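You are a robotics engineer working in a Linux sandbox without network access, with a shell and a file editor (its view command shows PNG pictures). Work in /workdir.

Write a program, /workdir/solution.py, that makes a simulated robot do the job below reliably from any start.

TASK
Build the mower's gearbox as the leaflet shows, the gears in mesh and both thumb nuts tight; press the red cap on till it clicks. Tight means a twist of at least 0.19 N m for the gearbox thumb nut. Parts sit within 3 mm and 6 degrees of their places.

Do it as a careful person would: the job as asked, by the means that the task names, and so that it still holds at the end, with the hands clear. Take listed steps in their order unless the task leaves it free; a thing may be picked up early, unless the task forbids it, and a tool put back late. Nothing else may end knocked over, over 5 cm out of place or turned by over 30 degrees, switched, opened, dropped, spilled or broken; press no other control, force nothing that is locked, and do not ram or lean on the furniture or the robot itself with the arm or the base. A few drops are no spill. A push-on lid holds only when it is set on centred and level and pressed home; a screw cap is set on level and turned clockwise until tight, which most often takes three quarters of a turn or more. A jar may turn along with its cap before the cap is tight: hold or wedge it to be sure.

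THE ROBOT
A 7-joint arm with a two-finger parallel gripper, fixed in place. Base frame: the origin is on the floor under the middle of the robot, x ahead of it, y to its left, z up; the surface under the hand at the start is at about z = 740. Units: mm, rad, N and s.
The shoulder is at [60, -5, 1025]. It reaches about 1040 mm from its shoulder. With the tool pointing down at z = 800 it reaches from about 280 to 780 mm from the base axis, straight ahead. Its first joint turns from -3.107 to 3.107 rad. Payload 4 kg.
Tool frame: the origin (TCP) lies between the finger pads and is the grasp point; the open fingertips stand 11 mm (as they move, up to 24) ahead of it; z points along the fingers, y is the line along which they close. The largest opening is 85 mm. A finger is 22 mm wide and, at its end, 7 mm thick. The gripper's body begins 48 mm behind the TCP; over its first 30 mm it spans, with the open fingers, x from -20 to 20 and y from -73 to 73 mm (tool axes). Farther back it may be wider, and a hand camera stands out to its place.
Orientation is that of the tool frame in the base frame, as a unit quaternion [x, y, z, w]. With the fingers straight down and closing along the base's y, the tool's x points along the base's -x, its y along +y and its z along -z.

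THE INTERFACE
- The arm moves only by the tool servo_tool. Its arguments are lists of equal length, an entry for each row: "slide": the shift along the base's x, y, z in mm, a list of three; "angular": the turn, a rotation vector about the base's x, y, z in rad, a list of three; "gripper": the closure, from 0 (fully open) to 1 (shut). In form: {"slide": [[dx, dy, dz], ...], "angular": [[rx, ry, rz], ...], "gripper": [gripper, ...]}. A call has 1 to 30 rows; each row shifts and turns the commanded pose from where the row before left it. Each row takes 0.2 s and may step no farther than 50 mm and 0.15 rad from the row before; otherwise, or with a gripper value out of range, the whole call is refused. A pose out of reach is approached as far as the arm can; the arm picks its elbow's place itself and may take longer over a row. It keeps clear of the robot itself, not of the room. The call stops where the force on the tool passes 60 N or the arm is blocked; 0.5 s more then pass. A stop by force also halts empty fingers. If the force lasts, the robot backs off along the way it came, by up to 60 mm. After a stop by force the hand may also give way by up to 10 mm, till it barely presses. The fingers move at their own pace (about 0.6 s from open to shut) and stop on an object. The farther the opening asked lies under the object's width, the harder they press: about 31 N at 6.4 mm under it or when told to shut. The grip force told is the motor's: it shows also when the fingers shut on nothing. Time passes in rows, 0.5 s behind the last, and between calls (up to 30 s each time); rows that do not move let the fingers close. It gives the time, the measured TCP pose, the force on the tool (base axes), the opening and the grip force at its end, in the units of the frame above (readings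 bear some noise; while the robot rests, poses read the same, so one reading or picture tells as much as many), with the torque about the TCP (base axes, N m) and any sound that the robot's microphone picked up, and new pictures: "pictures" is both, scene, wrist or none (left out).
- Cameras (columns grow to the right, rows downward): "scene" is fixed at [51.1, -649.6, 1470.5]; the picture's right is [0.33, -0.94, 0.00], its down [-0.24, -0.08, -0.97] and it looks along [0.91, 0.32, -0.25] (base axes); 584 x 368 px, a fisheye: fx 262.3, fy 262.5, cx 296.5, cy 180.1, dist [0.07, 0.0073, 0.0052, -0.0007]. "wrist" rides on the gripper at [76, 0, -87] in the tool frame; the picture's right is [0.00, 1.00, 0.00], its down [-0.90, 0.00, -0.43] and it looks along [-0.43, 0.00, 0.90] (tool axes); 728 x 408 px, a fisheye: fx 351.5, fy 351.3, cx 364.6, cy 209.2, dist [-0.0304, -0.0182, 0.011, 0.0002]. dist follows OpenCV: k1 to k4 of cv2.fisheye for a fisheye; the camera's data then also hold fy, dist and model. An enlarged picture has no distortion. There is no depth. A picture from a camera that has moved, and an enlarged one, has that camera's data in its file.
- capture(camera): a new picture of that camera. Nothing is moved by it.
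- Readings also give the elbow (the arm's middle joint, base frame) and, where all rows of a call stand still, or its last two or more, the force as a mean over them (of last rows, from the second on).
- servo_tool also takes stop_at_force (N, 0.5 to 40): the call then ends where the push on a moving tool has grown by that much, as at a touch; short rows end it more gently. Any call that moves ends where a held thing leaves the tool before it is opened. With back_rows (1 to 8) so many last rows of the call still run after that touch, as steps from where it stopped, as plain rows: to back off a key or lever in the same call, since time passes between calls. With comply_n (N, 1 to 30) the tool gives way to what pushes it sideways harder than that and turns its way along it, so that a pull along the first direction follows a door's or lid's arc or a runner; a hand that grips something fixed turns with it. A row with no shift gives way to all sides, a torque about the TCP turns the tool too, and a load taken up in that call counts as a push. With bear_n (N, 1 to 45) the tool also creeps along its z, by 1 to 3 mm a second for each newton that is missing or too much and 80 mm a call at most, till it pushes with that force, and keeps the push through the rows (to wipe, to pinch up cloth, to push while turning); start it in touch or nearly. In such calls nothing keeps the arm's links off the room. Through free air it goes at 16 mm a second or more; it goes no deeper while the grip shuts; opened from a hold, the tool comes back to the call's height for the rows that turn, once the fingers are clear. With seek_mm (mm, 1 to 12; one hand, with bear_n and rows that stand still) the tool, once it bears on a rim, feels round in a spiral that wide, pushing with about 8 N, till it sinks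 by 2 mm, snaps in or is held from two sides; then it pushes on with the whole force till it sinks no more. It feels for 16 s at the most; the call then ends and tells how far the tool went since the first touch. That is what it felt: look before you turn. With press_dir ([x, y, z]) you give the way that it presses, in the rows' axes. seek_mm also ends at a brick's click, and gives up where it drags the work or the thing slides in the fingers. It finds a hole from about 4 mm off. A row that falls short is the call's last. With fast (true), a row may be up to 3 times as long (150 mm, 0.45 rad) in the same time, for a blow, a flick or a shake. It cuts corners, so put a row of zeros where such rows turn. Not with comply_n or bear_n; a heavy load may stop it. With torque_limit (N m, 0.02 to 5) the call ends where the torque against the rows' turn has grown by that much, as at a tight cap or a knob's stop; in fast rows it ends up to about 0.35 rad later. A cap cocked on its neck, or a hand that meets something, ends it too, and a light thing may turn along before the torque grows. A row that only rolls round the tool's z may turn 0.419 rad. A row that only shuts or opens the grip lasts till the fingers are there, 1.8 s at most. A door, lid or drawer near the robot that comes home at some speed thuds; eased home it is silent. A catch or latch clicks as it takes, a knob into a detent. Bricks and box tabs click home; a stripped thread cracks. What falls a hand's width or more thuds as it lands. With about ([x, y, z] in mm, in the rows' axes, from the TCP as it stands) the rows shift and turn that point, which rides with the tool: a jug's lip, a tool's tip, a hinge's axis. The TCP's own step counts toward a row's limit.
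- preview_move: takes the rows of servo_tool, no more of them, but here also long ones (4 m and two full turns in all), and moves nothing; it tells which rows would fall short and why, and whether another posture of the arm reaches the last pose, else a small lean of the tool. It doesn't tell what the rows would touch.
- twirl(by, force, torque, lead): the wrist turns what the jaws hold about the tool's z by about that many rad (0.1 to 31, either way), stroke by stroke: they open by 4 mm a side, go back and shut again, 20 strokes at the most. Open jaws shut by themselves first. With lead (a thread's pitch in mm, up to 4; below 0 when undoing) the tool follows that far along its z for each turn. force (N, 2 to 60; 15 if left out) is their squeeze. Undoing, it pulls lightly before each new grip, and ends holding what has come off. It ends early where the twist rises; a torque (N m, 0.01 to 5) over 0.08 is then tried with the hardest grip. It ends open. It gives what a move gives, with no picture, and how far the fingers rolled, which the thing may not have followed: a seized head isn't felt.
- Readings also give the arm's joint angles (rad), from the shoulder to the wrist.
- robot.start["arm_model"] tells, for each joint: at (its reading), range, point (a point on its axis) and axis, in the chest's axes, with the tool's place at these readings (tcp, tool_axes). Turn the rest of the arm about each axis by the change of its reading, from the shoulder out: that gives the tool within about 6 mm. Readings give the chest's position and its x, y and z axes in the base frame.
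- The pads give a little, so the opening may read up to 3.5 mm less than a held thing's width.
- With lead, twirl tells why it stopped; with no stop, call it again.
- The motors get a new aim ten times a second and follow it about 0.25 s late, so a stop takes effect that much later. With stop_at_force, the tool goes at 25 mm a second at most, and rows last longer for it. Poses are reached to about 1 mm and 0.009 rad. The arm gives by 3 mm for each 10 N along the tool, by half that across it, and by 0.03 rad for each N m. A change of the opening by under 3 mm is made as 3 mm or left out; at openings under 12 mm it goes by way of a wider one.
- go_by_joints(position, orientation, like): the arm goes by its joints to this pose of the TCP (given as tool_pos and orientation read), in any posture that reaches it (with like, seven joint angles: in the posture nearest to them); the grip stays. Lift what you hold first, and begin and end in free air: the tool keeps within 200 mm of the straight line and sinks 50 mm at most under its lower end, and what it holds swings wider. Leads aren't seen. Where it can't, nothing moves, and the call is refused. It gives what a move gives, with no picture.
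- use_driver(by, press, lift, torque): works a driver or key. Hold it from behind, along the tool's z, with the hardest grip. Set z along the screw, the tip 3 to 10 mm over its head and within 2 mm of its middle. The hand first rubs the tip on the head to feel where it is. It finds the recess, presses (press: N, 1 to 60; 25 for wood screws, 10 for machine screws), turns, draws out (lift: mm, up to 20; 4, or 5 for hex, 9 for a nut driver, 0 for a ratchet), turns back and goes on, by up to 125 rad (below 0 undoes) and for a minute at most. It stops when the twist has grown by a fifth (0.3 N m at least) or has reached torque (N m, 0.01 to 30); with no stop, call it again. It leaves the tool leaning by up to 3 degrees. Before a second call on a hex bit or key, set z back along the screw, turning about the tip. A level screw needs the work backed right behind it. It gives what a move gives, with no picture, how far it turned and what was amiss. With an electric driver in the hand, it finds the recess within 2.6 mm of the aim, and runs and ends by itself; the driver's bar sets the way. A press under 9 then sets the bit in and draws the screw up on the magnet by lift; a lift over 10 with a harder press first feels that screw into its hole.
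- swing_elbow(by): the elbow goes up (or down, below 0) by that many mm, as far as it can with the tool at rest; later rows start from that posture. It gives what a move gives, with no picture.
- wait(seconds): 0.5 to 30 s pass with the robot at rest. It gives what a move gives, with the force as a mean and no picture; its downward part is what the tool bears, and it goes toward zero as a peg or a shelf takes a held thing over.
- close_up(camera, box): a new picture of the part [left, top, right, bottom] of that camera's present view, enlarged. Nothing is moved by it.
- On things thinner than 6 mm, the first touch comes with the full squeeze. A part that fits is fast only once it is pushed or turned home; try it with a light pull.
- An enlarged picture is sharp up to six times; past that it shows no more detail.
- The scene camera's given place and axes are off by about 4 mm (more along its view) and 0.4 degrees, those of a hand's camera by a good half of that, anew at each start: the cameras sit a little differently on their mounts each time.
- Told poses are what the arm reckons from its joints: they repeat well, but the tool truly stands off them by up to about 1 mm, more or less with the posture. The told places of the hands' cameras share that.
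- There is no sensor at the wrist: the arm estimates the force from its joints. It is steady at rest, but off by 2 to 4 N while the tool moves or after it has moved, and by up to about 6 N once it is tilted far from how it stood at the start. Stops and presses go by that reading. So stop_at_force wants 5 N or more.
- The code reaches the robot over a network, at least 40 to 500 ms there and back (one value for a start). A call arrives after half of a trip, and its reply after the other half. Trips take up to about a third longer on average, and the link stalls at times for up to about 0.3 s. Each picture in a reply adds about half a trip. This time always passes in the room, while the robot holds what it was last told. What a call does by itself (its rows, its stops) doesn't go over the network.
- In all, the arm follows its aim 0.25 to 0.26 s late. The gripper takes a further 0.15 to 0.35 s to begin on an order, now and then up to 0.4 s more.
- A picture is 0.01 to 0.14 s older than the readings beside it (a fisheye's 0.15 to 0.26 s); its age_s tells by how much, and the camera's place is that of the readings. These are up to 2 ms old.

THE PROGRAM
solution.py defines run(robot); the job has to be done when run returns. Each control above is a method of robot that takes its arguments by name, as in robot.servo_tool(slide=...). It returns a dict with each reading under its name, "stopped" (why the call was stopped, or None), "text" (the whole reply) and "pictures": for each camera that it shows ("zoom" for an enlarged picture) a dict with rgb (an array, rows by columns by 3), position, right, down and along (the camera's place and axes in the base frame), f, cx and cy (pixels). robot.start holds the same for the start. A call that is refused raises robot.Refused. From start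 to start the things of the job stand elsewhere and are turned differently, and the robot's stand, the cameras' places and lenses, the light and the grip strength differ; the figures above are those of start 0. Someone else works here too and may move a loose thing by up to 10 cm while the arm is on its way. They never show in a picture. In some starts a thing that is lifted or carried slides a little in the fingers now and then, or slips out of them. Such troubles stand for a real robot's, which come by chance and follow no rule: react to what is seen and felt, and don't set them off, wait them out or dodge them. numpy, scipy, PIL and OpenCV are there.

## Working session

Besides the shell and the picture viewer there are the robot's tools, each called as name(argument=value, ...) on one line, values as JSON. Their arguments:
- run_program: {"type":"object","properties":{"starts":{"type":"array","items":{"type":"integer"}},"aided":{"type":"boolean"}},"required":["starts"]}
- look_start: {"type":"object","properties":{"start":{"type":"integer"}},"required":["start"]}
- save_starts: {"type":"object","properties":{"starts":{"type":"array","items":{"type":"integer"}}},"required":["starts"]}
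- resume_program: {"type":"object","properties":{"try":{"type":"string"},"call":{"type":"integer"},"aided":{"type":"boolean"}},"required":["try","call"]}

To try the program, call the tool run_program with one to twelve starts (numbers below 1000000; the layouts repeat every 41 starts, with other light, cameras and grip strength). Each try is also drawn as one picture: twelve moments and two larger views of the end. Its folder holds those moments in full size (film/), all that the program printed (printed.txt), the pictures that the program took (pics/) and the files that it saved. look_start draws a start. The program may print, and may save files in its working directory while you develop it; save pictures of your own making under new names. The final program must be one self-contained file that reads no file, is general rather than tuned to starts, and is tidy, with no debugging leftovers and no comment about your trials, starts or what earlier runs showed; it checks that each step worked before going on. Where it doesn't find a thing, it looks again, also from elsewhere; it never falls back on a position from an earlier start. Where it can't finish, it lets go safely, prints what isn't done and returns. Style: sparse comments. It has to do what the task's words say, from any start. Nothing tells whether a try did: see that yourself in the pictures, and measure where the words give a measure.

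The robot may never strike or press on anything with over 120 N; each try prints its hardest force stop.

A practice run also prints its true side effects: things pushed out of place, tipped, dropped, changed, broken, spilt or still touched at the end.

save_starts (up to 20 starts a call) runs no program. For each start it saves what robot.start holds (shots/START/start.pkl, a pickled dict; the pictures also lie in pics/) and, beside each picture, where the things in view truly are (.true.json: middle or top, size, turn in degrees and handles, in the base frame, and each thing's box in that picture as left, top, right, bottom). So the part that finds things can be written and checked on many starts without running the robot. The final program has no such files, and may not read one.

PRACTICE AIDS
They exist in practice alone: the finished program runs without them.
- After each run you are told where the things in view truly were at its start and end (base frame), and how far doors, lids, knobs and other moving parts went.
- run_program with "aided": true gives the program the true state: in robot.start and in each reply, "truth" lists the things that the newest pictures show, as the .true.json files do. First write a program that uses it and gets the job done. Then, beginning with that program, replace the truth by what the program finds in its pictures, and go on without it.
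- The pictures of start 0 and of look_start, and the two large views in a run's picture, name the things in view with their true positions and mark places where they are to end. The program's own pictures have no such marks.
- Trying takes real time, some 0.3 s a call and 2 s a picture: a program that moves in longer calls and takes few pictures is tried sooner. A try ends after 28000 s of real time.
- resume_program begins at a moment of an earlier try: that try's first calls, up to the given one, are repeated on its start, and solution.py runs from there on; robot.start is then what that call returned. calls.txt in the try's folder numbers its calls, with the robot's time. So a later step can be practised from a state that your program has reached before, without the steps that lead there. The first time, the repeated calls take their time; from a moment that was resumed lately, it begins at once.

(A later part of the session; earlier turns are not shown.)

```bash
cd /workdir && cat dev/src/22_* dev/src/25_* dev/src/30_*
```

```text
class Fixture(Solid):
    """A larger thing: convex blocks, edge lines, round edges (x, y, z, radius) and coloured lines."""
    slack = 0.0
    teeth = ()

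    def __init__(self, blocks, lines, rounds=(), stripes=()):
        self.blocks, self.lines, self.rounds, self.stripes = blocks, lines, rounds, stripes
        low, high = np.vstack(blocks).min(0), np.vstack(blocks).max(0)
        self.centre, self.size = (low + high) / 2, np.linalg.norm(high - low)
        self.relief = HeightMap(blocks, low - 3, high + 3, 1.0, -1e3)
        self.core = cv2.erode(self.relief.z, np.ones((3, 3), np.uint8))
        self.bottom = low[2]

    def holds(self, q):
        return (q[..., 2] < self.relief.at(q, self.core) - 0.6) & (q[..., 2] > self.bottom)

    @lru_cache(maxsize=None)
    def all_edges(self, step):
        return join([polyline(line, step) for line in self.lines]
                    + [ring(vec(x, y, z), radius, step / 2) for x, y, z, radius in self.rounds])

    def edges(self, eye, step):
        P, T = self.all_edges(max(round(step), 1))
        show = ~self.hides(P, eye)
        return P[show], T[show]

    def skin(self, eye, step):
        pieces = [(polyline(line, step)[0], COLOURS.index(colour)) for colour, line in self.stripes]
        P, colour = join([(P, np.full(len(P), colour)) for P, colour in pieces])
        show = ~self.hides(P, eye)
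        return P[show], colour[show]


AXLES = (0.0, 60.0, 120.0, 180.0)
STUDS = (-47.0, 247.0)
DOWELS = ((40.0, -60.9), (195.0, 60.9))
STUD_Z = 840.0


def housing_model():
    outer, inner = rounded_box(-39, 239, -56.1, 56.1, 32), rounded_box(-33.9, 233.9, -50.95, 50.95, 27)
    plate = rounded_box(-72, 272, -74, 74, 6)
    walls = [prism(np.vstack([outer[[k - 1, k]], inner[[k - 1, k]]]), PLATE_Z, RIM_Z) for k in range(len(outer))]
    blocks = [prism(plate, BENCH_Z, PLATE_Z), prism(outer, PLATE_Z, FLOOR_Z)]
    blocks += [prism(rectangle(u - 1.5, u + 1.5, -59.3, -55), PLATE_Z, 820) for u in (80, 114, 148, 182)]
    blocks += [prism(circle(*at, 9.7), PLATE_Z, RIM_Z) for at in DOWELS]
    blocks += [prism(circle(u, 0, r), PLATE_Z, z) for u in STUDS for r, z in ((12, RIM_Z), (4, STUD_Z))]
    blocks += [prism(circle(u, v, 8), PLATE_Z, PLATE_Z + 7) for u in (-58, 258) for v in (-60, 60)]
    rounds = [(u, 0, FLOOR_Z, r) for u, r in zip(AXLES, (11.45, 7.4, 7.4, 11.45))]
    rounds += [(*at, RIM_Z, r) for at in DOWELS for r in (4.03, 9.7)] + [(u, 0, RIM_Z, 12) for u in STUDS]
    return Fixture(walls + blocks, [loop(outer, RIM_Z), loop(inner, RIM_Z), loop(plate, PLATE_Z - 0.5)], rounds,
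                   [("steel", loop((outer + inner) / 2, RIM_Z)), ("steel", loop(rectangle(-15, 215, -25, 25), FLOOR_Z))])


def cover_model():
    outline = np.array([(-60, 0), (-58.5, 6), (-30, 45.8), (-22.5, 52), (-13, 55.5), (195, 71), (200, 69.5), (230, 46),
                        (258.3, 6.3), (260, 0), (258.3, -6.3), (230, -46), (222.7, -51.7), (213, -55.5), (39.5, -71),
                        (-15, -55), (-22.7, -51.8), (-30, -45.8), (-58.5, -6)])
    handle = rectangle(84, 96, -35, 35)
    rounds = [(u, 0, 5, 6.45) for u in AXLES] + [(u, 0, 5, 4.56) for u in STUDS] + [(*at, 5, 4.2) for at in DOWELS]
    return Fixture([prism(outline, 0, 5), prism(handle, 5, 24)], [loop(outline, 5), loop(rectangle(85, 95, -34, 34), 24)], rounds,
                   [("green", loop((outline - (100, 0)) * (0.86, 0.7) + (100, 0), 5))])


RACK = ((0, 0), (42, 0))
RACK_TOP, RACK_DEPTH = 24.0, 16.0


def rack_model():
    outline = rectangle(-16, 188, -68, 24)
    rounds = [(x, 0, RACK_TOP, 6.3) for x in (0, 42, 98, 158)] + [(x, -48, RACK_TOP, 4.1) for x in (20, 70)]
    return Fixture([prism(outline, 0, RACK_TOP)], [loop(outline, RACK_TOP)], rounds,
                   [("wood", loop(rectangle(-8, 180, -60, 16), RACK_TOP))])


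def leaflet_model():
    width, lean, height = 210.0, 152.0, 262.0

    def frame(margin):
        k = margin / np.hypot(lean, height)
        return np.array([(x * (width - margin), t * lean, t * height) for x, t in ((-1, 1), (-1, k), (1, k), (1, 1))])

    strips = [np.vstack([grid((-width, width), (y,), (0, y / lean * height)) for y in (y0, y0 + lean / 19)])
              for y0 in np.arange(19) * lean / 19]
    stand = prism(rectangle(-width - 10, width + 10, 45, 200), 0, 6)
    model = Fixture(strips + [stand], [frame(0)], (), [("steel", frame(5)), ("bench", frame(0)[1:3] - 6 * EY)])
    model.core = model.core - 25
    return model


MODELS = {**SHAPES, "housing": housing_model(), "cover": cover_model(), "rack": rack_model(), "leaflet": leaflet_model()}


FLAT = vec(8, 8, 0.02, 2e-4, 2e-4, 0.3)
LYING = vec(6, 6, 0.5, 0.03, 0.03, 0.3)


class Thing:
    def __init__(self, kind, pose, trust=1.0):
        self.kind, self.model, self.pose, self.trust = kind, MODELS[kind], pose, trust
        self.inspected = False
        self.misses = []

    @property
    def centre(self):
        return self.pose(self.model.centre)

    @property
    def tilt(self):
        return np.arccos(np.clip(self.pose.axis[2], -1, 1))

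    @property
    def freedom(self):
        """How freely its pose may be fitted: a part that lies may rest on something."""
        return FLAT if abs(self.pose.axis[2]) > 0.99 else LYING

    @property
    def blocks(self):
        return [self.pose(block) for block in self.model.blocks]

    def hides(self, points, eye):
        way, gap = unit(eye - points), self.centre - points
        near = np.linalg.norm(np.cross(gap, way), axis=1) < self.model.size / 2
        if near.any():
            near[near] = self.model.hides(self.pose.inv(points[near]), self.pose.inv(eye))
        return near

# ---------------------------------------------------------------- the hand

DOWN = np.diag([1.0, -1.0, -1.0])
LENS = vec(76, 0, -87)
SIGHT = unit(vec(-0.43, 0, 0.903))
FREE_SIGHT = 0.25  # a line of sight that passes well clear of the fingers, in rad from the tool's z
FULL_OPENING = 85.0


def facing(yaw, pitch=0.0):
    """Fingers down with the camera on the yaw side; pitch lifts the camera's side."""
    return turn(UP * yaw) @ DOWN @ turn(EY * pitch)


def fingertip(opening):
    """How far the fingertips stand ahead of the TCP."""
    return np.sqrt(57.5 ** 2 - (opening / 2 - 5.7) ** 2) - 33.0


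def finger_plates(opening):
    """One half of the gripper as (half width in x, outline in y and z)."""
    y, z = opening / 2, fingertip(opening)
    swing = 0.7 - np.arcsin((y - 5.7) / 57.5)
    ky, kz, _ = vec(30.6, -83.5, 0) + turn(UP * swing) @ vec(31.5, -3.7, 0)
    return [(8.0, [(y + 7, z - 6.5), (y + 13, z - 8), (y + 14.5, z - 40), (y + 7, z - 40)]),
            (11.0, [(y, z), (y + 7, z), (y + 7, z - 38), (y, z - 38)]),
            (13.5, [(y + 2, z - 40), (y + 14, z - 39), (y + 29, z - 46), (y + 31.5, z - 51), (ky + 6, kz + 1),
                    (ky + 3, kz - 6), (25, -85)]),
            (19.5, [(y + 2, z - 41), (y + 12, z - 40), (y + 14, z - 46), (20, -80), (7, -80)]),
            (20.0, [(0, -49), (18, -49), (43, -75), (43, -92), (0, -92)])]


def box_skin(x0, x1, y0, y1, z0, z1, step):
    limits = np.array([(x0, x1), (y0, y1), (z0, z1)], float)
    P = grid(*[np.linspace(a, b, int((b - a) / step) + 2) for a, b in limits])
    return P[(P[:, :, None] == limits).any((1, 2))]


BODY = np.vstack([box_skin(-60, -33, -19, 19, -125, -75, 8), box_skin(57, 105, -19, 19, -120, -76, 8),
                  box_skin(30, 89, -53, 53, -168, -135, 10), ring(UP * -87, 30, 7)[0]]
                 + [ring(UP * z, 43 if z > -200 else 52, 8)[0] for z in (-90, -110, -140, -180, *range(-210, -380, -30))])


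@lru_cache(maxsize=None)
def hand_points(opening):
    half = []
    for width, outline in finger_plates(opening):
        corners = np.array([(0, y, z) for y, z in outline + outline[:1]], float)
        edge = np.vstack([corners, polyline(corners, 4.0)[0]])
        half += [edge + EX * x for x in np.linspace(-width, width, int(width / 3) + 2)]
    half = np.vstack(half)
    return np.vstack([half, half * (1, -1, 1), BODY])


@lru_cache(maxsize=None)
def hand_widths(opening):
    table = np.zeros((260, 170), np.float32)
    for width, outline in finger_plates(opening):
        cv2.fillPoly(table, [np.round((np.array(outline) + (0, 100)) * 2).astype(np.int32)], width + 1)
    return cv2.dilate(table, np.ones((5, 5), np.uint8), anchor=(4, 2))


def hand_hides(points, opening):
    """Which points, given in the tool's axes, the gripper hides from its camera."""
    ray = points - LENS
    run = np.maximum(-ray[:, :1], 1e-3)
    xs = np.linspace(-20, 20, 21)
    share = (LENS[0] - xs) / run
    rows = np.clip((LENS[2] + ray[:, 2:] * share + 100) * 2, 0, 259).astype(int)
    cols = np.minimum(np.abs(ray[:, 1:2]) * share * 2, 169).astype(int)
    return ((hand_widths(round(opening))[rows, cols] > np.abs(xs)) & (share < 1)).any(1)

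# ---------------------------------------------------------------- pictures

def sample(image, uv):
    uv = uv.astype(np.float32)
    return cv2.remap(image, uv[..., 0], uv[..., 1], cv2.INTER_LINEAR, borderMode=cv2.BORDER_REPLICATE)


def ramp(x, low, high):
    return np.clip((x - low) / (high - low), 0, 1)


class Camera:
    """What is learnt of the hand camera: how it sits on its mount, its colour cast and how blue it sees the bench."""

    def __init__(self):
        self.mount(np.zeros(6))
        self.cast = np.zeros(2, np.float32)
        self.bench = 0.4

    def mount(self, error):
        self.error, self.correction = error, Pose(error[:3], turn(error[3:]))


class View:
    def __init__(self, picture, camera, tool, opening):
        self.rgb = picture["rgb"]
        self.camera, self.tool, self.opening = camera, tool, opening
        u, _, vt = np.linalg.svd(np.array([picture[k] for k in ("right", "down", "along")], float).T)
        self.told = Pose(picture["position"], u @ vt)
        self.f = picture["f"]
        self.middle = vec(picture["cx"], picture["cy"])
        self.rows, self.cols = self.rgb.shape[:2]
        self.fields = {}

    @property
    def pose(self):
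        return self.told @ self.camera.correction

    @property
    def eye(self):
        return self.pose.p

    def project(self, points):
        pose = self.pose
        q = (points - pose.p) @ pose.R
        return q[..., :2] / np.maximum(q[..., 2:], 1.0) * self.f + self.middle

    def on_plane(self, uv, z):
        pose = self.pose
        q = (np.asarray(uv, float) - self.middle) / self.f
        rays = np.concatenate([q, np.ones_like(q[..., :1])], -1) @ pose.R.T
        return pose.p + rays * ((z - pose.p[2]) / np.minimum(rays[..., 2:], -1e-3))

    def scale(self, point):
        """Pixels to a millimetre at this point."""
        return self.f / max((point - self.eye) @ self.pose.axis, 1.0)

    def inside(self, uv, margin=2):
        return ((uv >= margin) & (uv < (self.cols - 1 - margin, self.rows - 1 - margin))).all(-1)

    def pixels(self, uv):
        cols = np.clip(np.round(uv[..., 0]).astype(int), 0, self.cols - 1)
        return np.clip(np.round(uv[..., 1]).astype(int), 0, self.rows - 1) * self.cols + cols

    def trace(self, P, T):
        """Picture positions and unit normals of edge points."""
        uv = self.project(P)
        along = unit(self.project(P + 0.05 * T) - uv)
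        return uv, along[..., ::-1] * (1, -1)

    @cached_property
    def tone(self):
        return np.log(self.rgb.astype(np.float32) + 14)

    def hues(self):
        """Blueness, greenness and log brightness of each pixel."""
        r, g, b = np.log(cv2.GaussianBlur(self.rgb.astype(np.float32), (0, 0), 1.0) + 6).reshape(-1, 3).T
        return b - r - self.camera.cast[0], g - (r + b) / 2 - self.camera.cast[1], (r + g + b) / 3

    @cached_property
    def likeness(self):
        """How much each pixel looks like each of the colours."""
        blue, green, light = self.hues()

        def band(x, low, high, soft):
            return ramp(x, low - soft, low) * ramp(-x, -high - soft, -high)

        bench = band(blue / self.camera.bench, 0.62, 2, 0.2) * band(green, -0.1, 0.14, 0.08)
        light = light - (np.median(light[bench > 0.9]) if np.mean(bench > 0.9) > 0.03 else np.percentile(light, 60))
        grey = band(blue / self.camera.bench, -0.6, 0.5, 0.35) * band(green, -0.12, 0.12, 0.1)
        glare = 0.8 * (self.rgb[..., 0].ravel() > 240)
        maps = {"brass": np.maximum(band(blue, -3, -0.7, 0.35) * band(green + 0.25 * blue, -0.13, 0.3, 0.1), glare),
                "orange": band(blue, -3, -0.7, 0.35) * band(green + 0.1 * blue, -0.36, -0.04, 0.1),
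                "red": band(blue, -3, -0.6, 0.35) * band(green, -3, -0.38, 0.15),
                "cream": band(blue, -0.45, 0.05, 0.12) * (0.3 + 0.7 * band(light, 0.2, 3, 0.4)),
                "black": np.maximum(band(blue, -0.3, 0.45, 0.2) * band(light, -5, -0.55, 0.35), 0.6 * grey),
                "steel": grey, "bench": bench,
                "green": band(green, 0.22, 2, 0.1) * band(blue, -0.3, 1, 0.2),
                "wood": band(blue, -1.1, -0.45, 0.15) * band(green, 0, 0.22, 0.08)}
        return np.stack([(255 * maps[colour]).astype(np.uint8) for colour in COLOURS], 1)

    def shows(self, points, others=()):
        """Which points are in the picture, and hidden neither by the gripper nor by the other things."""
        show = self.inside(self.project(points)) & ~hand_hides(self.tool.inv(points), self.opening)
        for thing in others:
            if show.any():
                show[show] = ~thing.hides(points[show], self.eye)
        return show

    def silhouette(self, blocks, grow=0):
        mask = np.zeros((self.rows, self.cols), np.uint8)
        for block in blocks:
            if ((block - self.eye) @ self.told.axis).min() > 5:
                fill(mask, self.project(block), 1)
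        return cv2.dilate(mask, disc(grow)) > 0

    @cached_property
    def foreground(self):
        """Pixels that show neither the bench nor the gripper."""
        light = self.tone.mean(2)
        contrast = np.abs(cv2.GaussianBlur(light, (0, 0), 1.0) - cv2.GaussianBlur(light, (0, 0), 5.0))
        other = (self.likeness[:, COLOURS.index("bench")].reshape(light.shape) < 100) | (contrast > 0.14)
        plates = [self.tool([(x, side * y, z) for x in (-width, width) for y, z in outline])
                  for width, outline in finger_plates(self.opening) for side in (-1, 1)]
        return other & ~self.silhouette(plates, 0.022 * self.f)

    def field(self, blur):
        """Edge direction as a doubled-angle vector, of unit length where the edge is clear."""
        blur = 2 ** (round(2 * np.log2(max(blur, 1))) / 2)
        if blur not in self.fields:
            smooth = cv2.GaussianBlur(self.tone, (0, 0), blur)
            gx, gy = (cv2.Sobel(smooth, cv2.CV_32F, *d, scale=blur / 8) for d in ((1, 0), (0, 1)))
            xx, yy, xy = (gx * gx).sum(2), (gy * gy).sum(2), (gx * gy).sum(2)
            self.fields[blur] = (np.dstack([xx - yy, 2 * xy]) / (xx + yy + 0.05 ** 2)[..., None]).reshape(-1, 2)
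        return self.fields[blur]

    def agreement(self, P, T, blur):
        """How well the picture's edges run along these edge points, from -1 to 1 for each."""
        uv, n = self.trace(P, T)
        doubled = self.field(blur)[self.pixels(uv)]
        value = doubled[..., 0] * (n[..., 0] ** 2 - n[..., 1] ** 2) + doubled[..., 1] * 2 * n[..., 0] * n[..., 1]
        return value * self.inside(uv)

    def snap(self, uv, normal, reach):
        """Distance along each normal to the edge next to it, and that edge's weight."""
        stride = max(1.0, reach / 8)
        steps = span(reach + 2 * stride, stride / 2)
        along = normal[:, ::-1] * (1, -1)
        line = uv[:, None] + normal[:, None] * steps[:, None]
        profile = sum(sample(self.tone, line + along[:, None] * side * stride) for side in (-2, -1, 0, 1, 2)) / 5
        profile = cv2.GaussianBlur(profile, (9, 1), 1.5)
        slope = np.linalg.norm(profile[:, 2:] - profile[:, :-2], axis=2)
        before, here, after = slope[:, :-2], slope[:, 1:-1], slope[:, 2:]
        strength = here / (here + 0.06)
        merit = strength * ((here >= before) & (here > after)) * np.exp(-0.5 * (steps[2:-2] / (0.7 * reach)) ** 2)
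        best = np.arange(len(uv)), merit.argmax(1)
        fine = 0.5 * (before - after)[best] / np.minimum((before - 2 * here + after)[best], -1e-6)
        weight = strength[best] * (merit[best] > 0) * (here[best] > 0.015) * self.inside(uv, reach)
        return steps[2:-2][best[1]] + np.clip(fine, -1, 1) * stride / 2, weight


def fit(views, edges, place, start, spread, reaches):
    """Fits parameters so that a model's edges lie on the pictures' edges.

    place(x) gives the model's pose, edges(view, pose) its visible points and tangents;
    spread is the parameters' prior deviation, reaches the search widths in pixels."""
    start, spread = np.array(start, float), np.array(spread, float)
    x = start.copy()
    support = 0.0
    for reach in reaches:
        pose, matches = place(x), []
        for view in views:
            P, T = edges(view, pose)
            if len(P):
                uv, normal = view.trace(pose(P), T @ pose.R.T)
                offset, weight = view.snap(uv, normal, reach)
                matches.append((view, P, normal, np.sum(uv * normal, 1) + offset, weight))
        if not matches:
            break
        weight = np.concatenate([m[4] for m in matches])

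        def misfit(values):
            at = place(values)
            return np.concatenate([np.sum(v.project(at(P)) * n, 1) - aim for v, P, n, aim, _ in matches])

        error = misfit(x)
        J = np.stack([misfit(x + d) - error for d in np.diag(spread * 1e-3)], 1) * 1e3
        step, width = np.zeros(len(x)), max(0.3 * reach, 0.8)
        for _ in range(5):
            w = weight / (1 + ((error + J @ step) / width) ** 2) ** 2 / (3 * width) ** 2
            step = -np.linalg.solve(J.T @ (J * w[:, None]) + np.eye(len(x)), J.T @ (w * error) + (x - start) / spread)
        x += step * spread
        support = np.mean((np.abs(error + J @ step) < 1.5 * width) * np.minimum(2 * weight, 1))
    place(x)
    return x, support


def match(views, model, pose, shifts, coarse, others=()):
    """Scores from 0 to 1 for the model at the pose moved by each shift, and the share of it that is in sight."""
    sums, counts, whole = np.zeros((2, len(shifts))), np.zeros((2, 1)), 0
    moves = (shifts - shifts.mean(0)).astype(np.float32)
    pose = pose.moved(shifts.mean(0))
    for view in views:
        if not view.inside(view.project(pose(model.centre)), -model.size / 3 * view.scale(pose.p + model.centre)):
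            continue
        camera = view.pose
        P, T, S, colour = model.marks(pose.inv(camera.p))
        whole = max(whole, len(P))
        points = pose(np.vstack([P, S]))
        show = view.shows(points, others)
        q = ((points[show] - camera.p) @ camera.R).astype(np.float32) + (moves @ camera.R.astype(np.float32))[:, None]
        uv = q[..., :2] * (np.float32(view.f) / np.maximum(q[..., 2:], 1)) + view.middle.astype(np.float32)
        pixels, inside = view.pixels(uv), view.inside(uv)
        n = show[:len(P)].sum()
        _, normal = view.trace(points[show][:n], T[show[:len(P)]] @ pose.R.T)
        doubled = np.c_[normal[:, 0] ** 2 - normal[:, 1] ** 2, 2 * normal[:, 0] * normal[:, 1]].astype(np.float32)
        field = view.field(0.5 * coarse * view.scale(pose(model.centre)))[pixels[:, :n]]
        sums[0] += np.einsum("ijk,jk,ij->i", field, doubled, inside[:, :n])
        sums[1] += np.sum(view.likeness[pixels[:, n:], colour[show[len(P):]]] * inside[:, n:], 1) / 255
        counts += [[n], [show.sum() - n]]
    edges, colours = sums / (counts + [[0.1 * whole + 1], [1]])
    return np.maximum(edges, 0) * (0.3 + 0.7 * colours) / model.clarity, counts[0, 0] / max(whole, 1)


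def visible_edges(model, others=(), step=None):
    def edges(view, pose):
        P, T = model.edges(pose.inv(view.eye), step or max(model.size / 90, 0.8))
        show = view.shows(pose(P), others)
        return P[show], T[show]
    return edges


def refine(views, model, pose, spread, reach, others=()):
    """The pose fitted to the pictures from up to reach mm away; spread is in mm and rad, in the base's axes."""
    centre = pose(model.centre)
    pixels = reach * max(view.scale(centre) for view in views)
    reaches = np.geomspace(max(pixels, 3.0), 2.0, 4 + (pixels > 12) + (pixels > 24))

    def place(x):
        return pose.turned(x[3:], centre).moved(x[:3])

    return place(fit(views, visible_edges(model, others), place, np.zeros(6), spread, reaches)[0])


def score(views, model, pose, others=()):
    coarse = max(0.8, min(np.linalg.norm(view.eye - pose(model.centre)) for view in views) / 280)
    value, in_sight = match(views, model, pose, np.zeros((1, 3)), coarse, others)
    return value[0], in_sight


def search(views, model, poses, shifts, coarse, others=(), spread=FLAT, tries=3):
    """The best (score, pose) among the poses, each moved by each shift and the likeliest ones refined."""
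    rough = []
    for pose in poses:
        values, _ = match(views, model, pose, shifts, coarse, others)
        rough.append((values.max(), pose.moved(shifts[values.argmax()])))
    rough.sort(key=lambda r: -r[0])
    fine = [refine(views, model, pose, spread, 1.5 * coarse, others) for value, pose in rough[:tries] if value > 0.08]
    return max([(score(views, model, pose, others)[0], pose) for pose in fine], key=lambda r: r[0], default=(0.0, poses[0]))


def phase(views, thing, lines, count, others=()):
    """The turn about a part's axis at which its teeth or flats fit the pictures best, and how clearly they do."""
    angles = np.arange(48) * 2 * PI / count / 48
    values = np.zeros(len(angles))
    for view in views:
        blur = 0.3 * view.scale(thing.centre)
        for k, angle in enumerate(angles):
            pose = thing.pose @ Pose.flat(0, 0, 0, angle)
            P, T = pose(lines[0]), lines[1] @ pose.R.T
            show = view.shows(P, others) & ~thing.hides(P + 0.6 * unit(view.eye - P), view.eye)
            values[k] += view.agreement(P[show], T[show], blur).sum() / (show.sum() + 10) / len(views)
    values = sum(np.roll(values, k) * w for k, w in zip(range(-2, 3), (1, 2, 3, 2, 1))) / 9
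    return angles[values.argmax()], values.max() - np.median(values)


def patch(half, step):
    return grid(span(half, step), span(half, step), (0,))


def spun(model, x, y, z, yaws):
    """A fixture's poses with its middle over (x, y)."""
    return [Pose.flat(x, y, z, yaw).moved(-turn(UP * yaw) @ model.centre * (1, 1, 0)) for yaw in yaws]
```

```bash
cd /workdir && cat dev/src/50_* dev/src/55_*
```

```text
# ---------------------------------------------------------------- the arm

UPPER_ARM, FOREARM, WRIST_BACK = 420.8, 314.3, 310.0
FAST, SLOW = 45.0, 12.0


class Arm:
    def __init__(self, robot):
        self.robot = robot
        self.reading = robot.start
        self.shoulder = (np.array(robot.start["chest position"]) + robot.start["arm_model"]["point"][0]) * (1, 1, 0)
        self.shoulder[2] = robot.start["chest position"][2]
        self.lens = robot.start["pictures"]["wrist"]
        self.lens_at = self.pose.inv(self.lens["position"])
        self.camera = Camera()
        self.closure = 0.0
        self.at_rest = True
        self.clicked = False

    @property
    def pose(self):
        return Pose(self.reading["tool_pos"], Rotation.from_quat(self.reading["orientation"]).as_matrix())

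    @property
    def opening(self):
        return float(np.clip(self.reading["grip_width"], 0, FULL_OPENING))

    @property
    def force(self):
        return np.array(self.reading["wrist_force"])

    def azimuth(self, point):
        return heading(point - self.shoulder)

    def wrist(self, pose):
        return pose.p - WRIST_BACK * pose.axis - self.shoulder

    def joints(self, pose):
        """The elbow-up posture for a pose."""
        w = self.wrist(pose)
        d = np.clip(np.linalg.norm(w), 120, UPPER_ARM + FOREARM - 0.1)
        lift = np.arctan2(np.hypot(*w[:2]), w[2]) - np.arccos((UPPER_ARM ** 2 + d ** 2 - FOREARM ** 2) / (2 * UPPER_ARM * d))
        elbow = np.arccos((d ** 2 - UPPER_ARM ** 2 - FOREARM ** 2) / (2 * UPPER_ARM * FOREARM))
        M = (turn(UP * heading(w)) @ turn(EY * (lift + elbow))).T @ pose.R
        return vec(heading(w), lift, 0, elbow, -heading(M[:, 2]), np.arccos(np.clip(M[2, 2], -1, 1)),
                   np.arctan2(M[2, 1], M[2, 0]))

    def ease(self, pose):
        """From 1 well inside the joints' ranges down to 0 at their ends, and below that beyond them."""
        q = self.joints(pose)
        return min(1.0, (729 - np.linalg.norm(self.wrist(pose))) / 40, (q[1] - 0.03) / 0.15, (2.47 - q[3]) / 0.2,
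                   (1.5 - abs(q[4])) / 0.6, (q[5] - 0.2) / 0.3, (1.98 - q[5]) / 0.15, (2.7 - abs(q[6])) / 0.3)

    def within_reach(self, pose):
        """The pose, shifted towards or away from the robot as far as the arm needs."""
        outward = unit(self.wrist(pose) * (1, 1, 0))
        for _ in range(90):
            q = self.joints(pose)
            if np.linalg.norm(self.wrist(pose)) > 728 or q[5] > 1.98:
                pose = pose.moved(-4 * outward)
            elif q[1] < 0.06 or q[3] > 2.47:
                pose = pose.moved(4 * outward)
            else:
                break
        return pose

    def swing(self, start, end):
        """Poses from start to end round the robot, rolling the way that the last joint allows."""
        def split(pose):
            w = self.wrist(pose)
            R = turn(UP * -heading(w)) @ pose.R
            tilt = unit(np.cross(-UP, R[:, 2])) * np.arccos(np.clip(-R[2, 2], -1, 1))
            roll, last = heading((turn(-tilt) @ R)[:, 0]), self.joints(pose)[6]
            return vec(np.hypot(*w[:2]), heading(w), w[2], last + wrap(roll - last), *tilt)

        a, b = split(start), split(end)
        change = np.abs(b - a)
        length = np.linalg.norm(change[:3] * (1, max(a[0], b[0]), 1)) + WRIST_BACK * np.linalg.norm(change[4:])
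        poses = []
        for s in np.linspace(a, b, int(max(length / 40, (change[1] + change[3]) / 0.13)) + 2)[1:]:
            R = turn(UP * s[1]) @ turn(s[4:]) @ facing(s[3])
            poses.append(Pose(self.shoulder + polar(*s[:3]) + WRIST_BACK * R[:, 2], R))
        return poses

    def call(self, control, **arguments):
        self.reading = getattr(self.robot, control)(**arguments)
        self.at_rest = control == "wait"
        self.clicked |= any(sound in str(self.reading.get("heard")) for sound in ("click", "snap"))
        if control == "twirl":
            self.closure = 1 - self.opening / FULL_OPENING
        return self.reading["stopped"]

    def rows(self, rows, **options):
        """Runs (shift, turn) rows; gives the reason if they were stopped."""
        for first in range(0, len(rows), 30):
            part = rows[first:first + 30]
            stopped = self.call("servo_tool", slide=[np.asarray(r[0], float).tolist() for r in part],
                                angular=[np.asarray(r[1], float).tolist() for r in part],
                                gripper=[self.closure] * len(part), **options)
            if stopped:
                return stopped
        return None

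    @staticmethod
    def stretch(shift=(0, 0, 0), spin=(0, 0, 0), step=SLOW, swivel=0.14):
        shift, spin = np.array(shift, float), np.array(spin, float)
        n = int(max(np.linalg.norm(shift) / step, np.linalg.norm(spin) / swivel)) + 1
        return [(shift / n, spin / n)] * n

    def follow(self, legs, rest=0, **options):
        """Goes through (pose, step length) legs."""
        rows, last = [], self.pose
        for pose, step in legs:
            rows += self.stretch(pose.p - last.p, rotvec_of(pose.R @ last.R.T), step)
            last = pose
        stopped = self.rows(rows + self.stretch() * rest, **options)
        self.at_rest = rest > 0 and not stopped
        return stopped

    def go(self, pose, step=SLOW, **options):
        return self.follow([(pose, step)], **options)

    def shift(self, shift, step=SLOW, **options):
        return self.rows(self.stretch(shift, step=step), **options)

    def bear_down(self, force, **options):
        return self.rows(self.stretch() * 8, bear_n=force, press_dir=[0, 0, -1], **options)

    def set_opening(self, opening):
        closure = float(np.clip(1 - opening / FULL_OPENING, 0, 1))
        if closure != self.closure:
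            self.closure = closure
            self.at_rest = not self.rows(self.stretch() * 3)

    def untwist(self):
        """Brings the arm back to its elbow-up posture, should it have drifted from it."""
        like = self.joints(self.pose)
        if abs(self.reading["joint angles"][2]) > 0.25:
            self.call("swing_elbow", by=150)
        if np.abs(like - self.reading["joint angles"]).max() > 0.9:
            self.call("go_by_joints", position=self.reading["tool_pos"], orientation=self.reading["orientation"],
                      like=like.tolist())

    def viewpoint(self, target, distance, yaw, pitch):
        R = facing(yaw, pitch)
        return Pose(target - R @ (LENS + turn(EY * -FREE_SIGHT)[:, 2] * distance), R)

    def look(self, target, radius):
        """An enlarged picture of what lies within the radius of the target."""
        if not self.at_rest:
            self.call("wait", seconds=0.5)
        tool = self.pose
        x, y, z = (tool.inv(target) - LENS) @ np.array([EY, np.cross(SIGHT, EY), SIGHT]).T
        angle = np.arctan2(np.hypot(x, y), z)
        bent = angle * np.polyval([*self.lens["dist"][::-1], 1], angle ** 2)
        middle = unit(vec(x, y)) * bent * self.lens["f"] + (self.lens["cx"], self.lens["cy"])
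        size = vec(*self.lens["rgb"].shape[1::-1])
        half = np.clip(np.arctan2(radius, np.linalg.norm((x, y, z))) * self.lens["f"], 50, size / 2)
        middle = np.clip(middle, half, size - half)
        box = np.round([*(middle - half), *(middle + half)]).astype(int).tolist()
        picture = self.robot.close_up(camera="wrist", box=box)["pictures"]["zoom"]
        return View({**picture, "position": tool(self.lens_at)}, self.camera, tool, self.opening)

SIDES = vec(0, 0.8, -0.8, 1.6, -1.6, 2.3, -2.3)


class Clearance:
    """Tells how far points stay from the things round a place."""
    MARGINS = (1.0, 2.0, 4.0, 7.0, 11.0)

    def __init__(self, blocks, centre):
        self.map = HeightMap(blocks, centre - 330, centre + 330, 1.0, BENCH_Z)
        self.levels = [self.map.grown(margin) + 0.9 for margin in self.MARGINS]

    def __call__(self, points):
        kept = 0.0
        for margin, heights in zip(self.MARGINS, self.levels):
            if (self.map.at(points, heights) > points[:, 2]).any():
                break
            kept = margin
        return kept

    def blocks_sight(self, eye, target):
        ray = target + np.linspace(0.05, 1, 40)[:, None] * (eye - target)
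        return (self.map.at(ray) > ray[:, 2]).any()


class Pilot:
    """Moves the hand over the things on the bench."""

    def __init__(self, arm, obstacles):
        self.arm, self.obstacles = arm, obstacles

    def rise(self, pose, height):
        heights = np.linspace(pose.p[2], height, int(max(height - pose.p[2], 0) / 30) + 2)[1:]
        return [self.arm.within_reach(pose.moved(UP * max(z - pose.p[2], 0))) for z in heights]

    def travel(self, target, load=np.zeros((0, 3))):
        """Goes up, across and down to the target; load holds points of what is carried, in the tool's axes."""
        arm, start = self.arm, self.arm.pose
        room = HeightMap(self.obstacles(), arm.shoulder - 1400, arm.shoulder + 1400, 4.0, BENCH_Z)
        tops = room.grown(20) + 18
        points = np.vstack([hand_points(round(arm.opening))[::3], load])

        def intrusion(pose):
            if any(np.linalg.norm((pose.p - end.p)[:2]) < 3 and np.allclose(pose.R, end.R, atol=0.02) for end in (start, target)):
                return 0.0
            P = pose(points)
            return max(0.0, np.max(room.at(P, tops) - P[:, 2]))

        routes = []
        for height in np.arange(min(start.p[2], target.p[2]), max(1130, start.p[2] + 1), 35):
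            up, down = self.rise(start, height), self.rise(target, height)
            across = arm.swing(up[-1], down[-1])
            routes.append((sum(map(intrusion, up + across + down)), up, across, down))
            if routes[-1][0] == 0:
                break
        _, up, across, down = min(routes, key=lambda route: route[0])
        stopped = arm.follow([(pose, FAST) for pose in up + across])
        if not stopped:
            arm.untwist()
            legs = [(pose, SLOW if pose.p[2] < target.p[2] + 35 else 2 * SLOW) for pose in down[::-1] + [target]]
            stopped = arm.follow(legs, rest=2)
        if stopped or np.linalg.norm(arm.pose.p - target.p) > 15:
            raise Failed(f"the hand did not get through ({stopped})")

    def view_from(self, target, distance, radius, yaws=None, slant=0.0, lowest=0.0, without=None):
        """Looks at the target from about that far, slanted so much from straight above."""
        arm = self.arm
        clearance = Clearance(self.obstacles(), target)
        screen = Clearance(self.obstacles(without), target) if without else None
        if yaws is None:
            yaws = arm.azimuth(target) + SIDES
        options = []
        for k, yaw in enumerate(yaws):
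            for extra in (0, 0.15, -0.15, 0.3, -0.3, 0.45, 0.6, 0.8):
                for farther in (1, 1.25, 1.6):
                    pose = arm.viewpoint(target, distance * farther, yaw, FREE_SIGHT - slant + extra)
                    if arm.ease(pose) > 0.15 and pose.p[2] > lowest:
                        hidden = bool(screen) and screen.blocks_sight(pose(LENS), target)
                        options.append((abs(extra) + 0.02 * k + farther + hidden, pose))
        for _, pose in sorted(options, key=lambda option: option[0]):
            if clearance(pose(hand_points(round(arm.opening))) - 20 * UP) > 10:
                self.travel(pose)
                return arm.look(target, radius)
        raise Failed("no place to look from")
```

```bash
cd /workdir && cat dev/src/60_*
```

```text
# ---------------------------------------------------------------- what is on the bench

BENCH = (-550, 750, -274, 420)
STOCK = {"bushing": 2, "dowel pin": 2, "plain shaft": 2, "output shaft": 1, "input shaft": 1, "short spacer": 2,
         "long spacer": 2, "double gear": 2, "bronze gear": 1, "thumb nut": 2, "pulley": 1, "red cap": 1}
USUAL = {kind: (0,) for kind in STOCK if kind != "plain shaft"} | {"thumb nut": (79,), "input shaft": (0, 103)}
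FALLEN = {"bushing": (73, 180), "dowel pin": (90,), "plain shaft": (0, 90), "output shaft": (90,), "input shaft": (60,),
          "short spacer": (90,), "long spacer": (90,), "double gear": (180,), "bronze gear": (180,),
          "thumb nut": (0, 180), "pulley": (90, 180), "red cap": (90, 180)}
ON_ITS_SIDE = {"bushing": 73, "thumb nut": 79, "pulley": 90, "red cap": 90}
SURE, LIKELY, FAINT = 0.42, 0.3, 0.16


class World:
    def __init__(self, arm):
        self.arm = arm
        self.pilot = Pilot(arm, self.obstacles)
        self.housing = None
        self.fixed, self.loose = [], []
        self.views, self.lost_at = [], []

    @property
    def things(self):
        return self.fixed + self.loose

    def others(self, thing):
        return [other for other in self.things if other is not thing]

    def obstacles(self, without=None):
        blocks = [block for thing in self.others(without) for block in thing.blocks]
        if self.housing:
            left, right, front, back = BENCH
            blocks += [self.housing.pose(prism(rectangle(right + 5, right + 900, front - 600, back), BENCH_Z, 1800)),
                       self.housing.pose(prism(rectangle(left, right, back, back + 100), BENCH_Z, 1000))]
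        return blocks

    def find_housing(self):
        arm, model = self.arm, MODELS["housing"]
        for azimuth, radius in [(a, r) for r in (560, 400, 720) for a in (0, 0.75, -0.75, 0.37, -0.37, 1.3, -1.3)]:
            target = arm.shoulder * (1, 1, 0) + polar(radius, azimuth, RIM_Z)
            view = self.pilot.view_from(target, 430, 260, lowest=1060)
            poses = [pose for d in patch(140, 140) for pose in spun(model, *(target + d)[:2], 0, np.arange(24) * PI / 24)]
            value, pose = search([view], model, poses, patch(70, 10), 10)
            for _ in range(2 if value > 0.15 else 0):
                centre = pose(model.centre)
                view = self.pilot.view_from(vec(*centre[:2], RIM_Z), 430, 190, lowest=1060)
                poses = spun(model, *centre[:2], 0, pose.yaw + grid((0, PI), (-0.05, 0, 0.05)).sum(1))
                value, pose = search([view], model, poses, grid(span(130, 4), span(16, 4), (0,)) @ pose.R.T, 4, tries=6)
                if value > 0.45:
                    self.housing = Thing("housing", pose)
                    self.fixed.append(self.housing)
                    return
        raise Failed("the housing was not found")

    def overview(self):
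        places = grid((-410, -155, 100, 355, 610), (-140, 150), (BENCH_Z,))
        places = np.vstack([places[::2], places[::-2]])
        return [self.pilot.view_from(self.housing.pose(place), 500, 215, lowest=1060) for place in places]

    def calibrate(self, views):
        """Learns how the camera sits on its mount, from views of the housing from all sides."""
        housing, camera = self.housing, self.arm.camera
        views = list(views)
        for u, distance, yaw, slant in ((20, 200, PI, 0.2), (100, 330, 0.7 * PI, 0.25), (100, 240, PI / 2, 0.3),
                                        (100, 330, 0.3 * PI, -0.2), (180, 200, 0, 0.2)):
            yaws = housing.pose.yaw + yaw + vec(0, 0.3, -0.3, 0.7, -0.7)
            views.append(self.pilot.view_from(housing.pose((u, 0, 800)), distance, 0.5 * distance, yaws, slant, 880))

        def place(x):
            camera.mount(x[3:])
            return Pose.flat(x[0], x[1], 0, x[2])

        start = np.r_[housing.pose.p[:2], housing.pose.yaw, camera.error]
        x, support = fit(views, visible_edges(housing.model), place, start, [10, 10, 0.05, 3, 3, 3, 0.01, 0.01, 0.01],
                         (30, 20, 12, 8, 5, 3, 2, 2))
        housing.pose = place(x)
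        if support < 0.4:
            raise Failed("the camera could not be calibrated")
        return views

    def of_kind(self, *kinds):
        return [thing for thing in self.things if thing.kind in kinds]

    @property
    def furniture(self):
        return self.of_kind("housing", "cover", "rack", "leaflet")

    def on_bench(self, points, margin=0):
        u, v, _ = self.housing.pose.inv(points).T
        return np.minimum.reduce([u - BENCH[0], BENCH[1] - u, v - BENCH[2], BENCH[3] - v]) > margin

    def balance(self, views):
        """Learns the colours of the grey housing and the blue bench."""
        def hue(points):
            seen = [view.pixels(view.project(points[view.shows(points, [self.housing])])) for view in views]
            return np.median(np.hstack([np.array(view.hues())[:2, pixels] for view, pixels in zip(views, seen)]), 1)

        self.arm.camera.cast += hue(self.housing.pose(grid(np.arange(-10, 210, 5), span(35, 5), (FLOOR_Z,))))
        self.arm.camera.bench = hue(self.housing.pose(grid(np.arange(*BENCH[:2], 20), np.arange(*BENCH[2:], 20), (BENCH_Z,))))[0]

    def find_leaflet(self, views):
        model = MODELS["leaflet"]
        poses = [self.housing.pose @ Pose.flat(u, 200, BENCH_Z, yaw) for u in (-60, 90, 240) for yaw in span(0.45, 0.05)]
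        shifts = grid(span(80, 8), span(110, 8), (0,)) @ self.housing.pose.R.T
        value, pose = search(views, model, poses, shifts, 8, [self.housing], tries=5)
        if value < LIKELY / 2:
            raise Failed("the leaflet was not found")
        self.fixed = [self.housing, Thing("leaflet", pose)]

    def find_board(self, kind, views):
        """Looks for the cover or the rack where its colour is densest."""
        model = MODELS[kind]
        colour = COLOURS.index(model.stripes[0][0])
        shape = [len(np.arange(*limits, 10)) for limits in (BENCH[:2], BENCH[2:])]
        points = self.housing.pose(grid(np.arange(*BENCH[:2], 10), np.arange(*BENCH[2:], 10), (BENCH_Z + 12,)))
        coloured = np.zeros(len(points), np.float32)
        for view in views:
            coloured = np.maximum(coloured, view.likeness[view.pixels(view.project(points)), colour] * view.shows(points))
        density = cv2.GaussianBlur(coloured.reshape(shape), (0, 0), 4.5).ravel()
        for _ in range(3):
            place = points[density.argmax()]
            density[np.linalg.norm(points - place, axis=1) < 110] = 0
            poses = spun(model, *place[:2], BENCH_Z, np.arange(72) * PI / 36)
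            near = sorted(views, key=lambda view: np.linalg.norm(view.project(place) - view.rows / 2))[:2]
            value, pose = search(near, model, poses, patch(60, 6), 6, self.of_kind("housing", "leaflet"), tries=6)
            if value > LIKELY:
                self.loose.append(Thing(kind, pose, value))
                return

    def find_racked_shafts(self, views):
        model = MODELS["plain shaft"]
        for rack in self.of_kind("rack"):
            for at in RACK:
                pose = refine(views, model, Pose(rack.pose((*at, RACK_TOP - RACK_DEPTH))), FLAT / 5, 2, self.furniture)
                shaft = Thing("plain shaft", pose, score(views, model, pose, self.furniture)[0])
                if shaft.trust > FAINT and not self.collides(shaft):
                    self.loose.append(shaft)

    def footing(self, centre, half, step):
        """Places round the centre, grouped by the height of what a part would stand on there."""
        points = patch(half, step) + centre * (1, 1, 0)
        ground = HeightMap([block for thing in self.fixed + self.of_kind("cover", "rack") for block in thing.blocks],
                           centre - half - 6, centre + half + 6, 1.0, BENCH_Z)
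        heights, beside = np.round(ground.at(points)), np.round(ground.at(points, ground.grown(2)))
        around = np.round(ground.at(points, cv2.erode(ground.z, disc(3))))
        allowed = (beside == heights) & ((around == heights) | (heights < FLOOR_Z)) & (heights < RIM_Z + 6)
        for leaflet in self.of_kind("leaflet"):
            under = leaflet.model.relief.at(leaflet.pose.inv(points))
            heights[under > 0] = BENCH_Z
            allowed = np.where(under > 0, under < 40, allowed)
        allowed &= self.on_bench(points, -6)
        return [(z, points[allowed & (heights == z)]) for z in np.unique(heights[allowed])]

    def rough_guesses(self, views, rests, place):
        """Likely poses for each kind and tilt; place(model, lift) gives where to search, how widely, and a weight."""
        rough = []
        for kind, tilts in rests.items():
            model = MODELS[kind]
            step = 2.0 if model.radius < 8 else 3.0
            for tilt in np.radians(tilts):
                centre, half, weight = place(model, model.resting(0, 0, 0, tilt)(model.centre)[2])
                probes = patch(half + model.radius, (half + model.radius) / 2) + vec(*centre[:2], BENCH_Z + 1)
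                others = [t for t in self.furniture if any(t.hides(probes, view.eye).any() for view in views)]
                turns = 1 if tilt % PI == 0 else int(np.clip(model.size / 2, 16, 40))
                for z, points in self.footing(centre, half, step):
                    for yaw in np.arange(turns) * 2 * PI / turns:
                        pose = model.resting(0, 0, z, tilt, yaw)
                        values, _ = match(views, model, pose, points, step, others)
                        rough.append(Thing(kind, pose.moved(points[values.argmax()]), values.max() * weight))
        return rough

    def polish(self, views, rough, most=3):
        """The best of the rough guesses, fitted to the views."""
        rough = sorted(rough, key=lambda thing: -thing.trust)
        found = []
        for guess in rough:
            if guess.trust < 0.6 * rough[0].trust or len(found) >= 8:
                break
            if sum(thing.kind == guess.kind for thing in found) < most and not self.collides(guess):
                pose = refine(views, guess.model, guess.pose, FLAT, 3, self.furniture)
                found.append(Thing(guess.kind, pose, score(views, guess.model, pose, self.furniture)[0]))
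        return sorted(found, key=lambda thing: -thing.trust)

    def strays(self, view):
        """Masks of the spots in a picture that no known thing accounts for."""
        scale = view.f / (view.eye[2] - BENCH_Z)
        uv = grid(np.arange(0, view.cols, 8), np.arange(0, view.rows, 8))
        over = self.on_bench(view.on_plane(uv, BENCH_Z)).reshape(view.cols // 8, -1).T.astype(np.uint8)
        over = cv2.erode(cv2.resize(over, (view.cols, view.rows)), disc(4 * scale)) > 0
        known = view.silhouette([block for thing in self.things for block in thing.blocks], 4 * scale)
        mask = cv2.morphologyEx((view.foreground & over).astype(np.uint8), cv2.MORPH_CLOSE, disc(2 * scale))
        mask = cv2.morphologyEx(mask * ~known, cv2.MORPH_OPEN, disc(2.2 * scale))
        count, labels = cv2.connectedComponents(mask)
        return [labels == k for k in range(1, count)]

    def identify(self, spot, view, views):
        """The part that a spot in the view most likely shows."""
        middle, radius = cv2.minEnclosingCircle(np.argwhere(spot)[:, ::-1].astype(np.float32))
        ground = view.on_plane(middle, BENCH_Z + 10)
        radius /= view.scale(ground)
        others = [v for v in views if v is not view and v.shows(ground[None], self.furniture)[0]]
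        views = [view] + sorted(others, key=lambda v: -v.scale(ground))[:2]

        def place(model, lift):
            return view.on_plane(middle, BENCH_Z + lift), min(abs(radius - model.size / 2) + 8, 50), min(model.size / radius / 2, 1) ** 0.6

        found = []
        for rests, weight in ((USUAL, 1.0), (FALLEN, 0.9)):
            rests = {kind: tilts for kind, tilts in rests.items() if sum(t.kind == kind for t in self.fixed) < STOCK[kind]}
            for thing in self.polish(views, self.rough_guesses(views, rests, place)):
                share = view.silhouette(thing.blocks, 3 * view.scale(ground))[spot].mean()
                thing.trust *= weight * (0.25 + 0.75 * share) * (share > 0.15)
                found.append(thing)
            if any(thing.trust > SURE for thing in found):
                break
        return max(found, key=lambda thing: thing.trust, default=None)

    def collides(self, thing):
        """Whether the thing would overlap a known part."""
        core = thing.pose(UP * np.linspace(0.1, 0.9, 7)[:, None] * thing.model.height)
        for other in self.of_kind(*STOCK):
            x, y, z = other.pose.inv(core).T
            if any(0 < h < other.model.height and r < other.model.width_at(h, h) / 2 + 2 for r, h in zip(np.hypot(x, y), z)):
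                return True
        return False

    def forget(self, thing):
        self.loose.remove(thing)
        self.lost_at.append(thing.centre)

    def recheck(self, thing, views):
        """Fits a loose thing anew where the views show it well, and forgets it if it is not there."""
        others = self.others(thing)
        views = [view for view in views if view.inside(view.project(thing.centre), 0.05 * view.rows)
                 and score([view], thing.model, thing.pose, others)[1] > 0.5]
        if views:
            views = sorted(views, key=lambda view: -view.scale(thing.centre))[:3]
            thing.trust, thing.pose = search(views, thing.model, [thing.pose], patch(6, 2), 2, others, thing.freedom)
            if thing.trust < LIKELY:
                self.forget(thing)

    def review(self, views):
        """Brings what is known of the loose things up to date with the views."""
        for thing in list(self.loose):
            self.recheck(thing, views)
        for kind in ("cover", "rack"):
            if not self.of_kind(kind):
                self.find_board(kind, views)
                if kind == "rack":
                    self.find_racked_shafts(views)
        spots = [(view, spot) for view in views for spot in self.strays(view)]
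        for view, spot in sorted(spots, key=lambda s: -s[1].sum() / s[0].f ** 2 * (s[0].eye[2] - BENCH_Z) ** 2):
            if view.silhouette([block for thing in self.things for block in thing.blocks], 4)[spot].mean() < 0.7:
                thing = self.identify(spot, view, views)
                if thing and thing.trust > FAINT:
                    self.loose.append(thing)

    def take_stock(self):
        self.find_housing()
        self.views = self.overview()
        self.balance(self.views)
        self.find_leaflet(self.views)
        self.views = self.calibrate(self.views)
        self.find_leaflet(self.views)
        self.review(self.views[:10])
        for kind, count in STOCK.items():
            self.gather(kind, count)
        self.views, self.lost_at = [], []

    def inspect(self, thing, side=0.0):
        """Looks closely at where a thing is thought to be."""
        radius = max(0.6 * thing.model.size, 45) + 25
        self.arm.set_opening(FULL_OPENING)
        yaws = self.arm.azimuth(thing.centre) + side + SIDES
        view = self.pilot.view_from(thing.centre, 2.5 * radius, radius, yaws, 0.4, without=thing)
        self.review([view])
        for other in self.loose:
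            other.inspected |= np.linalg.norm(other.centre - thing.centre) < 40
        return view

    def circuit(self):
        """Closer views into the housing and of its ledge from all round."""
        housing = self.housing.pose
        places = [(u, v, PI / 2 if v >= 0 else -PI / 2, 0.5 * (v != 0)) for v in (-65, 0, 65) for u in (-30, 100, 230)]
        return [self.pilot.view_from(housing((u, v, 765)), 280, 110, housing.yaw + yaw + vec(0, 0.5, -0.5, 1, -1, PI), slant)
                for u, v, yaw, slant in places]

    def hunt(self, kind, views, tilts):
        """The likeliest places of a part on or beside other things and along the bench's edge, where no spot shows."""
        tiles = patch(1100, 36) + vec(*self.housing.centre[:2], BENCH_Z)
        tiles = tiles[self.on_bench(tiles, -25)]
        clutter = HeightMap([block for thing in self.things if thing.kind != "leaflet" for block in thing.blocks],
                            tiles.min(0), tiles.max(0), 4.0, BENCH_Z)
        edge = self.housing.pose.inv(tiles)[:, 1] < BENCH[2] + 35
        rough = []
        for tile in tiles[edge | (clutter.at(tiles, clutter.grown(22)) > BENCH_Z)]:
            for view in views:
                if view.inside(view.project(tile)):
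                    rough += self.rough_guesses([view], {kind: tilts}, lambda model, lift: (tile, 18, 1))
        found = []
        for guess in sorted(rough, key=lambda thing: -thing.trust)[:60]:
            if not self.collides(guess) and all(np.linalg.norm(guess.centre - other.centre) > 10 for other in found):
                near = [view for view in views if score([view], guess.model, guess.pose, self.things)[1] > 0.5]
                values = [search([view], guess.model, [guess.pose], patch(3, 1), 1.5, self.things)[0] for view in near]
                guess.trust = np.mean(sorted(values + [0, FAINT])[-2:])
                found.append(guess)
        return [thing for thing in sorted(found, key=lambda thing: -thing.trust)[:3] if thing.trust > LIKELY]

    def searches(self, kind):
        """Searches ever more widely, pausing after each attempt."""
        yield
        while self.lost_at:
            self.review([self.pilot.view_from(vec(*self.lost_at.pop()[:2], BENCH_Z), 400, 170)])
            yield
        for thing in list(self.loose):
            if thing in self.loose and thing.trust < SURE and not thing.inspected:
                self.inspect(thing)
                yield
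        for take_views in (None, self.overview, self.circuit, self.overview):
            views = take_views() if take_views else self.views
            if take_views:
                self.review(views)
                yield
            for tilts in (USUAL.get(kind, ()), FALLEN.get(kind, ()) if take_views else ()):
                for thing in self.hunt(kind, views, tilts):
                    self.loose.append(thing)
                    self.inspect(thing)
                    if thing in self.loose and thing.trust < SURE:
                        self.loose.remove(thing)
                    self.lost_at.clear()
                    yield

    def gather(self, kind, count):
        """The loose parts of a kind, once so many are known or the search is exhausted."""
        for _ in self.searches(kind):
            for thing in list(self.loose):
                if thing.kind == kind and thing in self.loose and thing.trust < SURE and not thing.inspected:
                    self.inspect(thing)
            if sum(thing.kind == kind for thing in self.loose) >= count:
                break
        return [thing for thing in self.loose if thing.kind == kind]

    def free_places(self, radius, near):
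        """A few bare places on the bench within easy reach, the nearest first."""
        low = self.arm.shoulder - 900
        room = HeightMap(self.obstacles(), low, low + 1800, 4.0, BENCH_Z)
        space = 4 * cv2.distanceTransform((room.z <= BENCH_Z).astype(np.uint8), cv2.DIST_L2, 5)
        places = self.housing.pose(grid(np.arange(-400, 600, 20), np.arange(-240, 120, 20), (BENCH_Z,)))
        reach = np.linalg.norm((places - self.arm.shoulder)[:, :2], axis=1)
        cost = (np.linalg.norm(places - near, axis=1) + 3 * np.maximum(abs(reach - 520) - 70, 0)
                + 12 * np.maximum(radius + 70 - room.at(places, space), 0))
        usable = self.on_bench(places, radius + 30) & (room.at(places, space) > radius + 15)
        chosen = []
        for place in places[usable][np.argsort(cost[usable])]:
            if len(chosen) < 4 and all(np.linalg.norm(place - other) > 70 for other in chosen):
                chosen.append(place)
        return chosen
```

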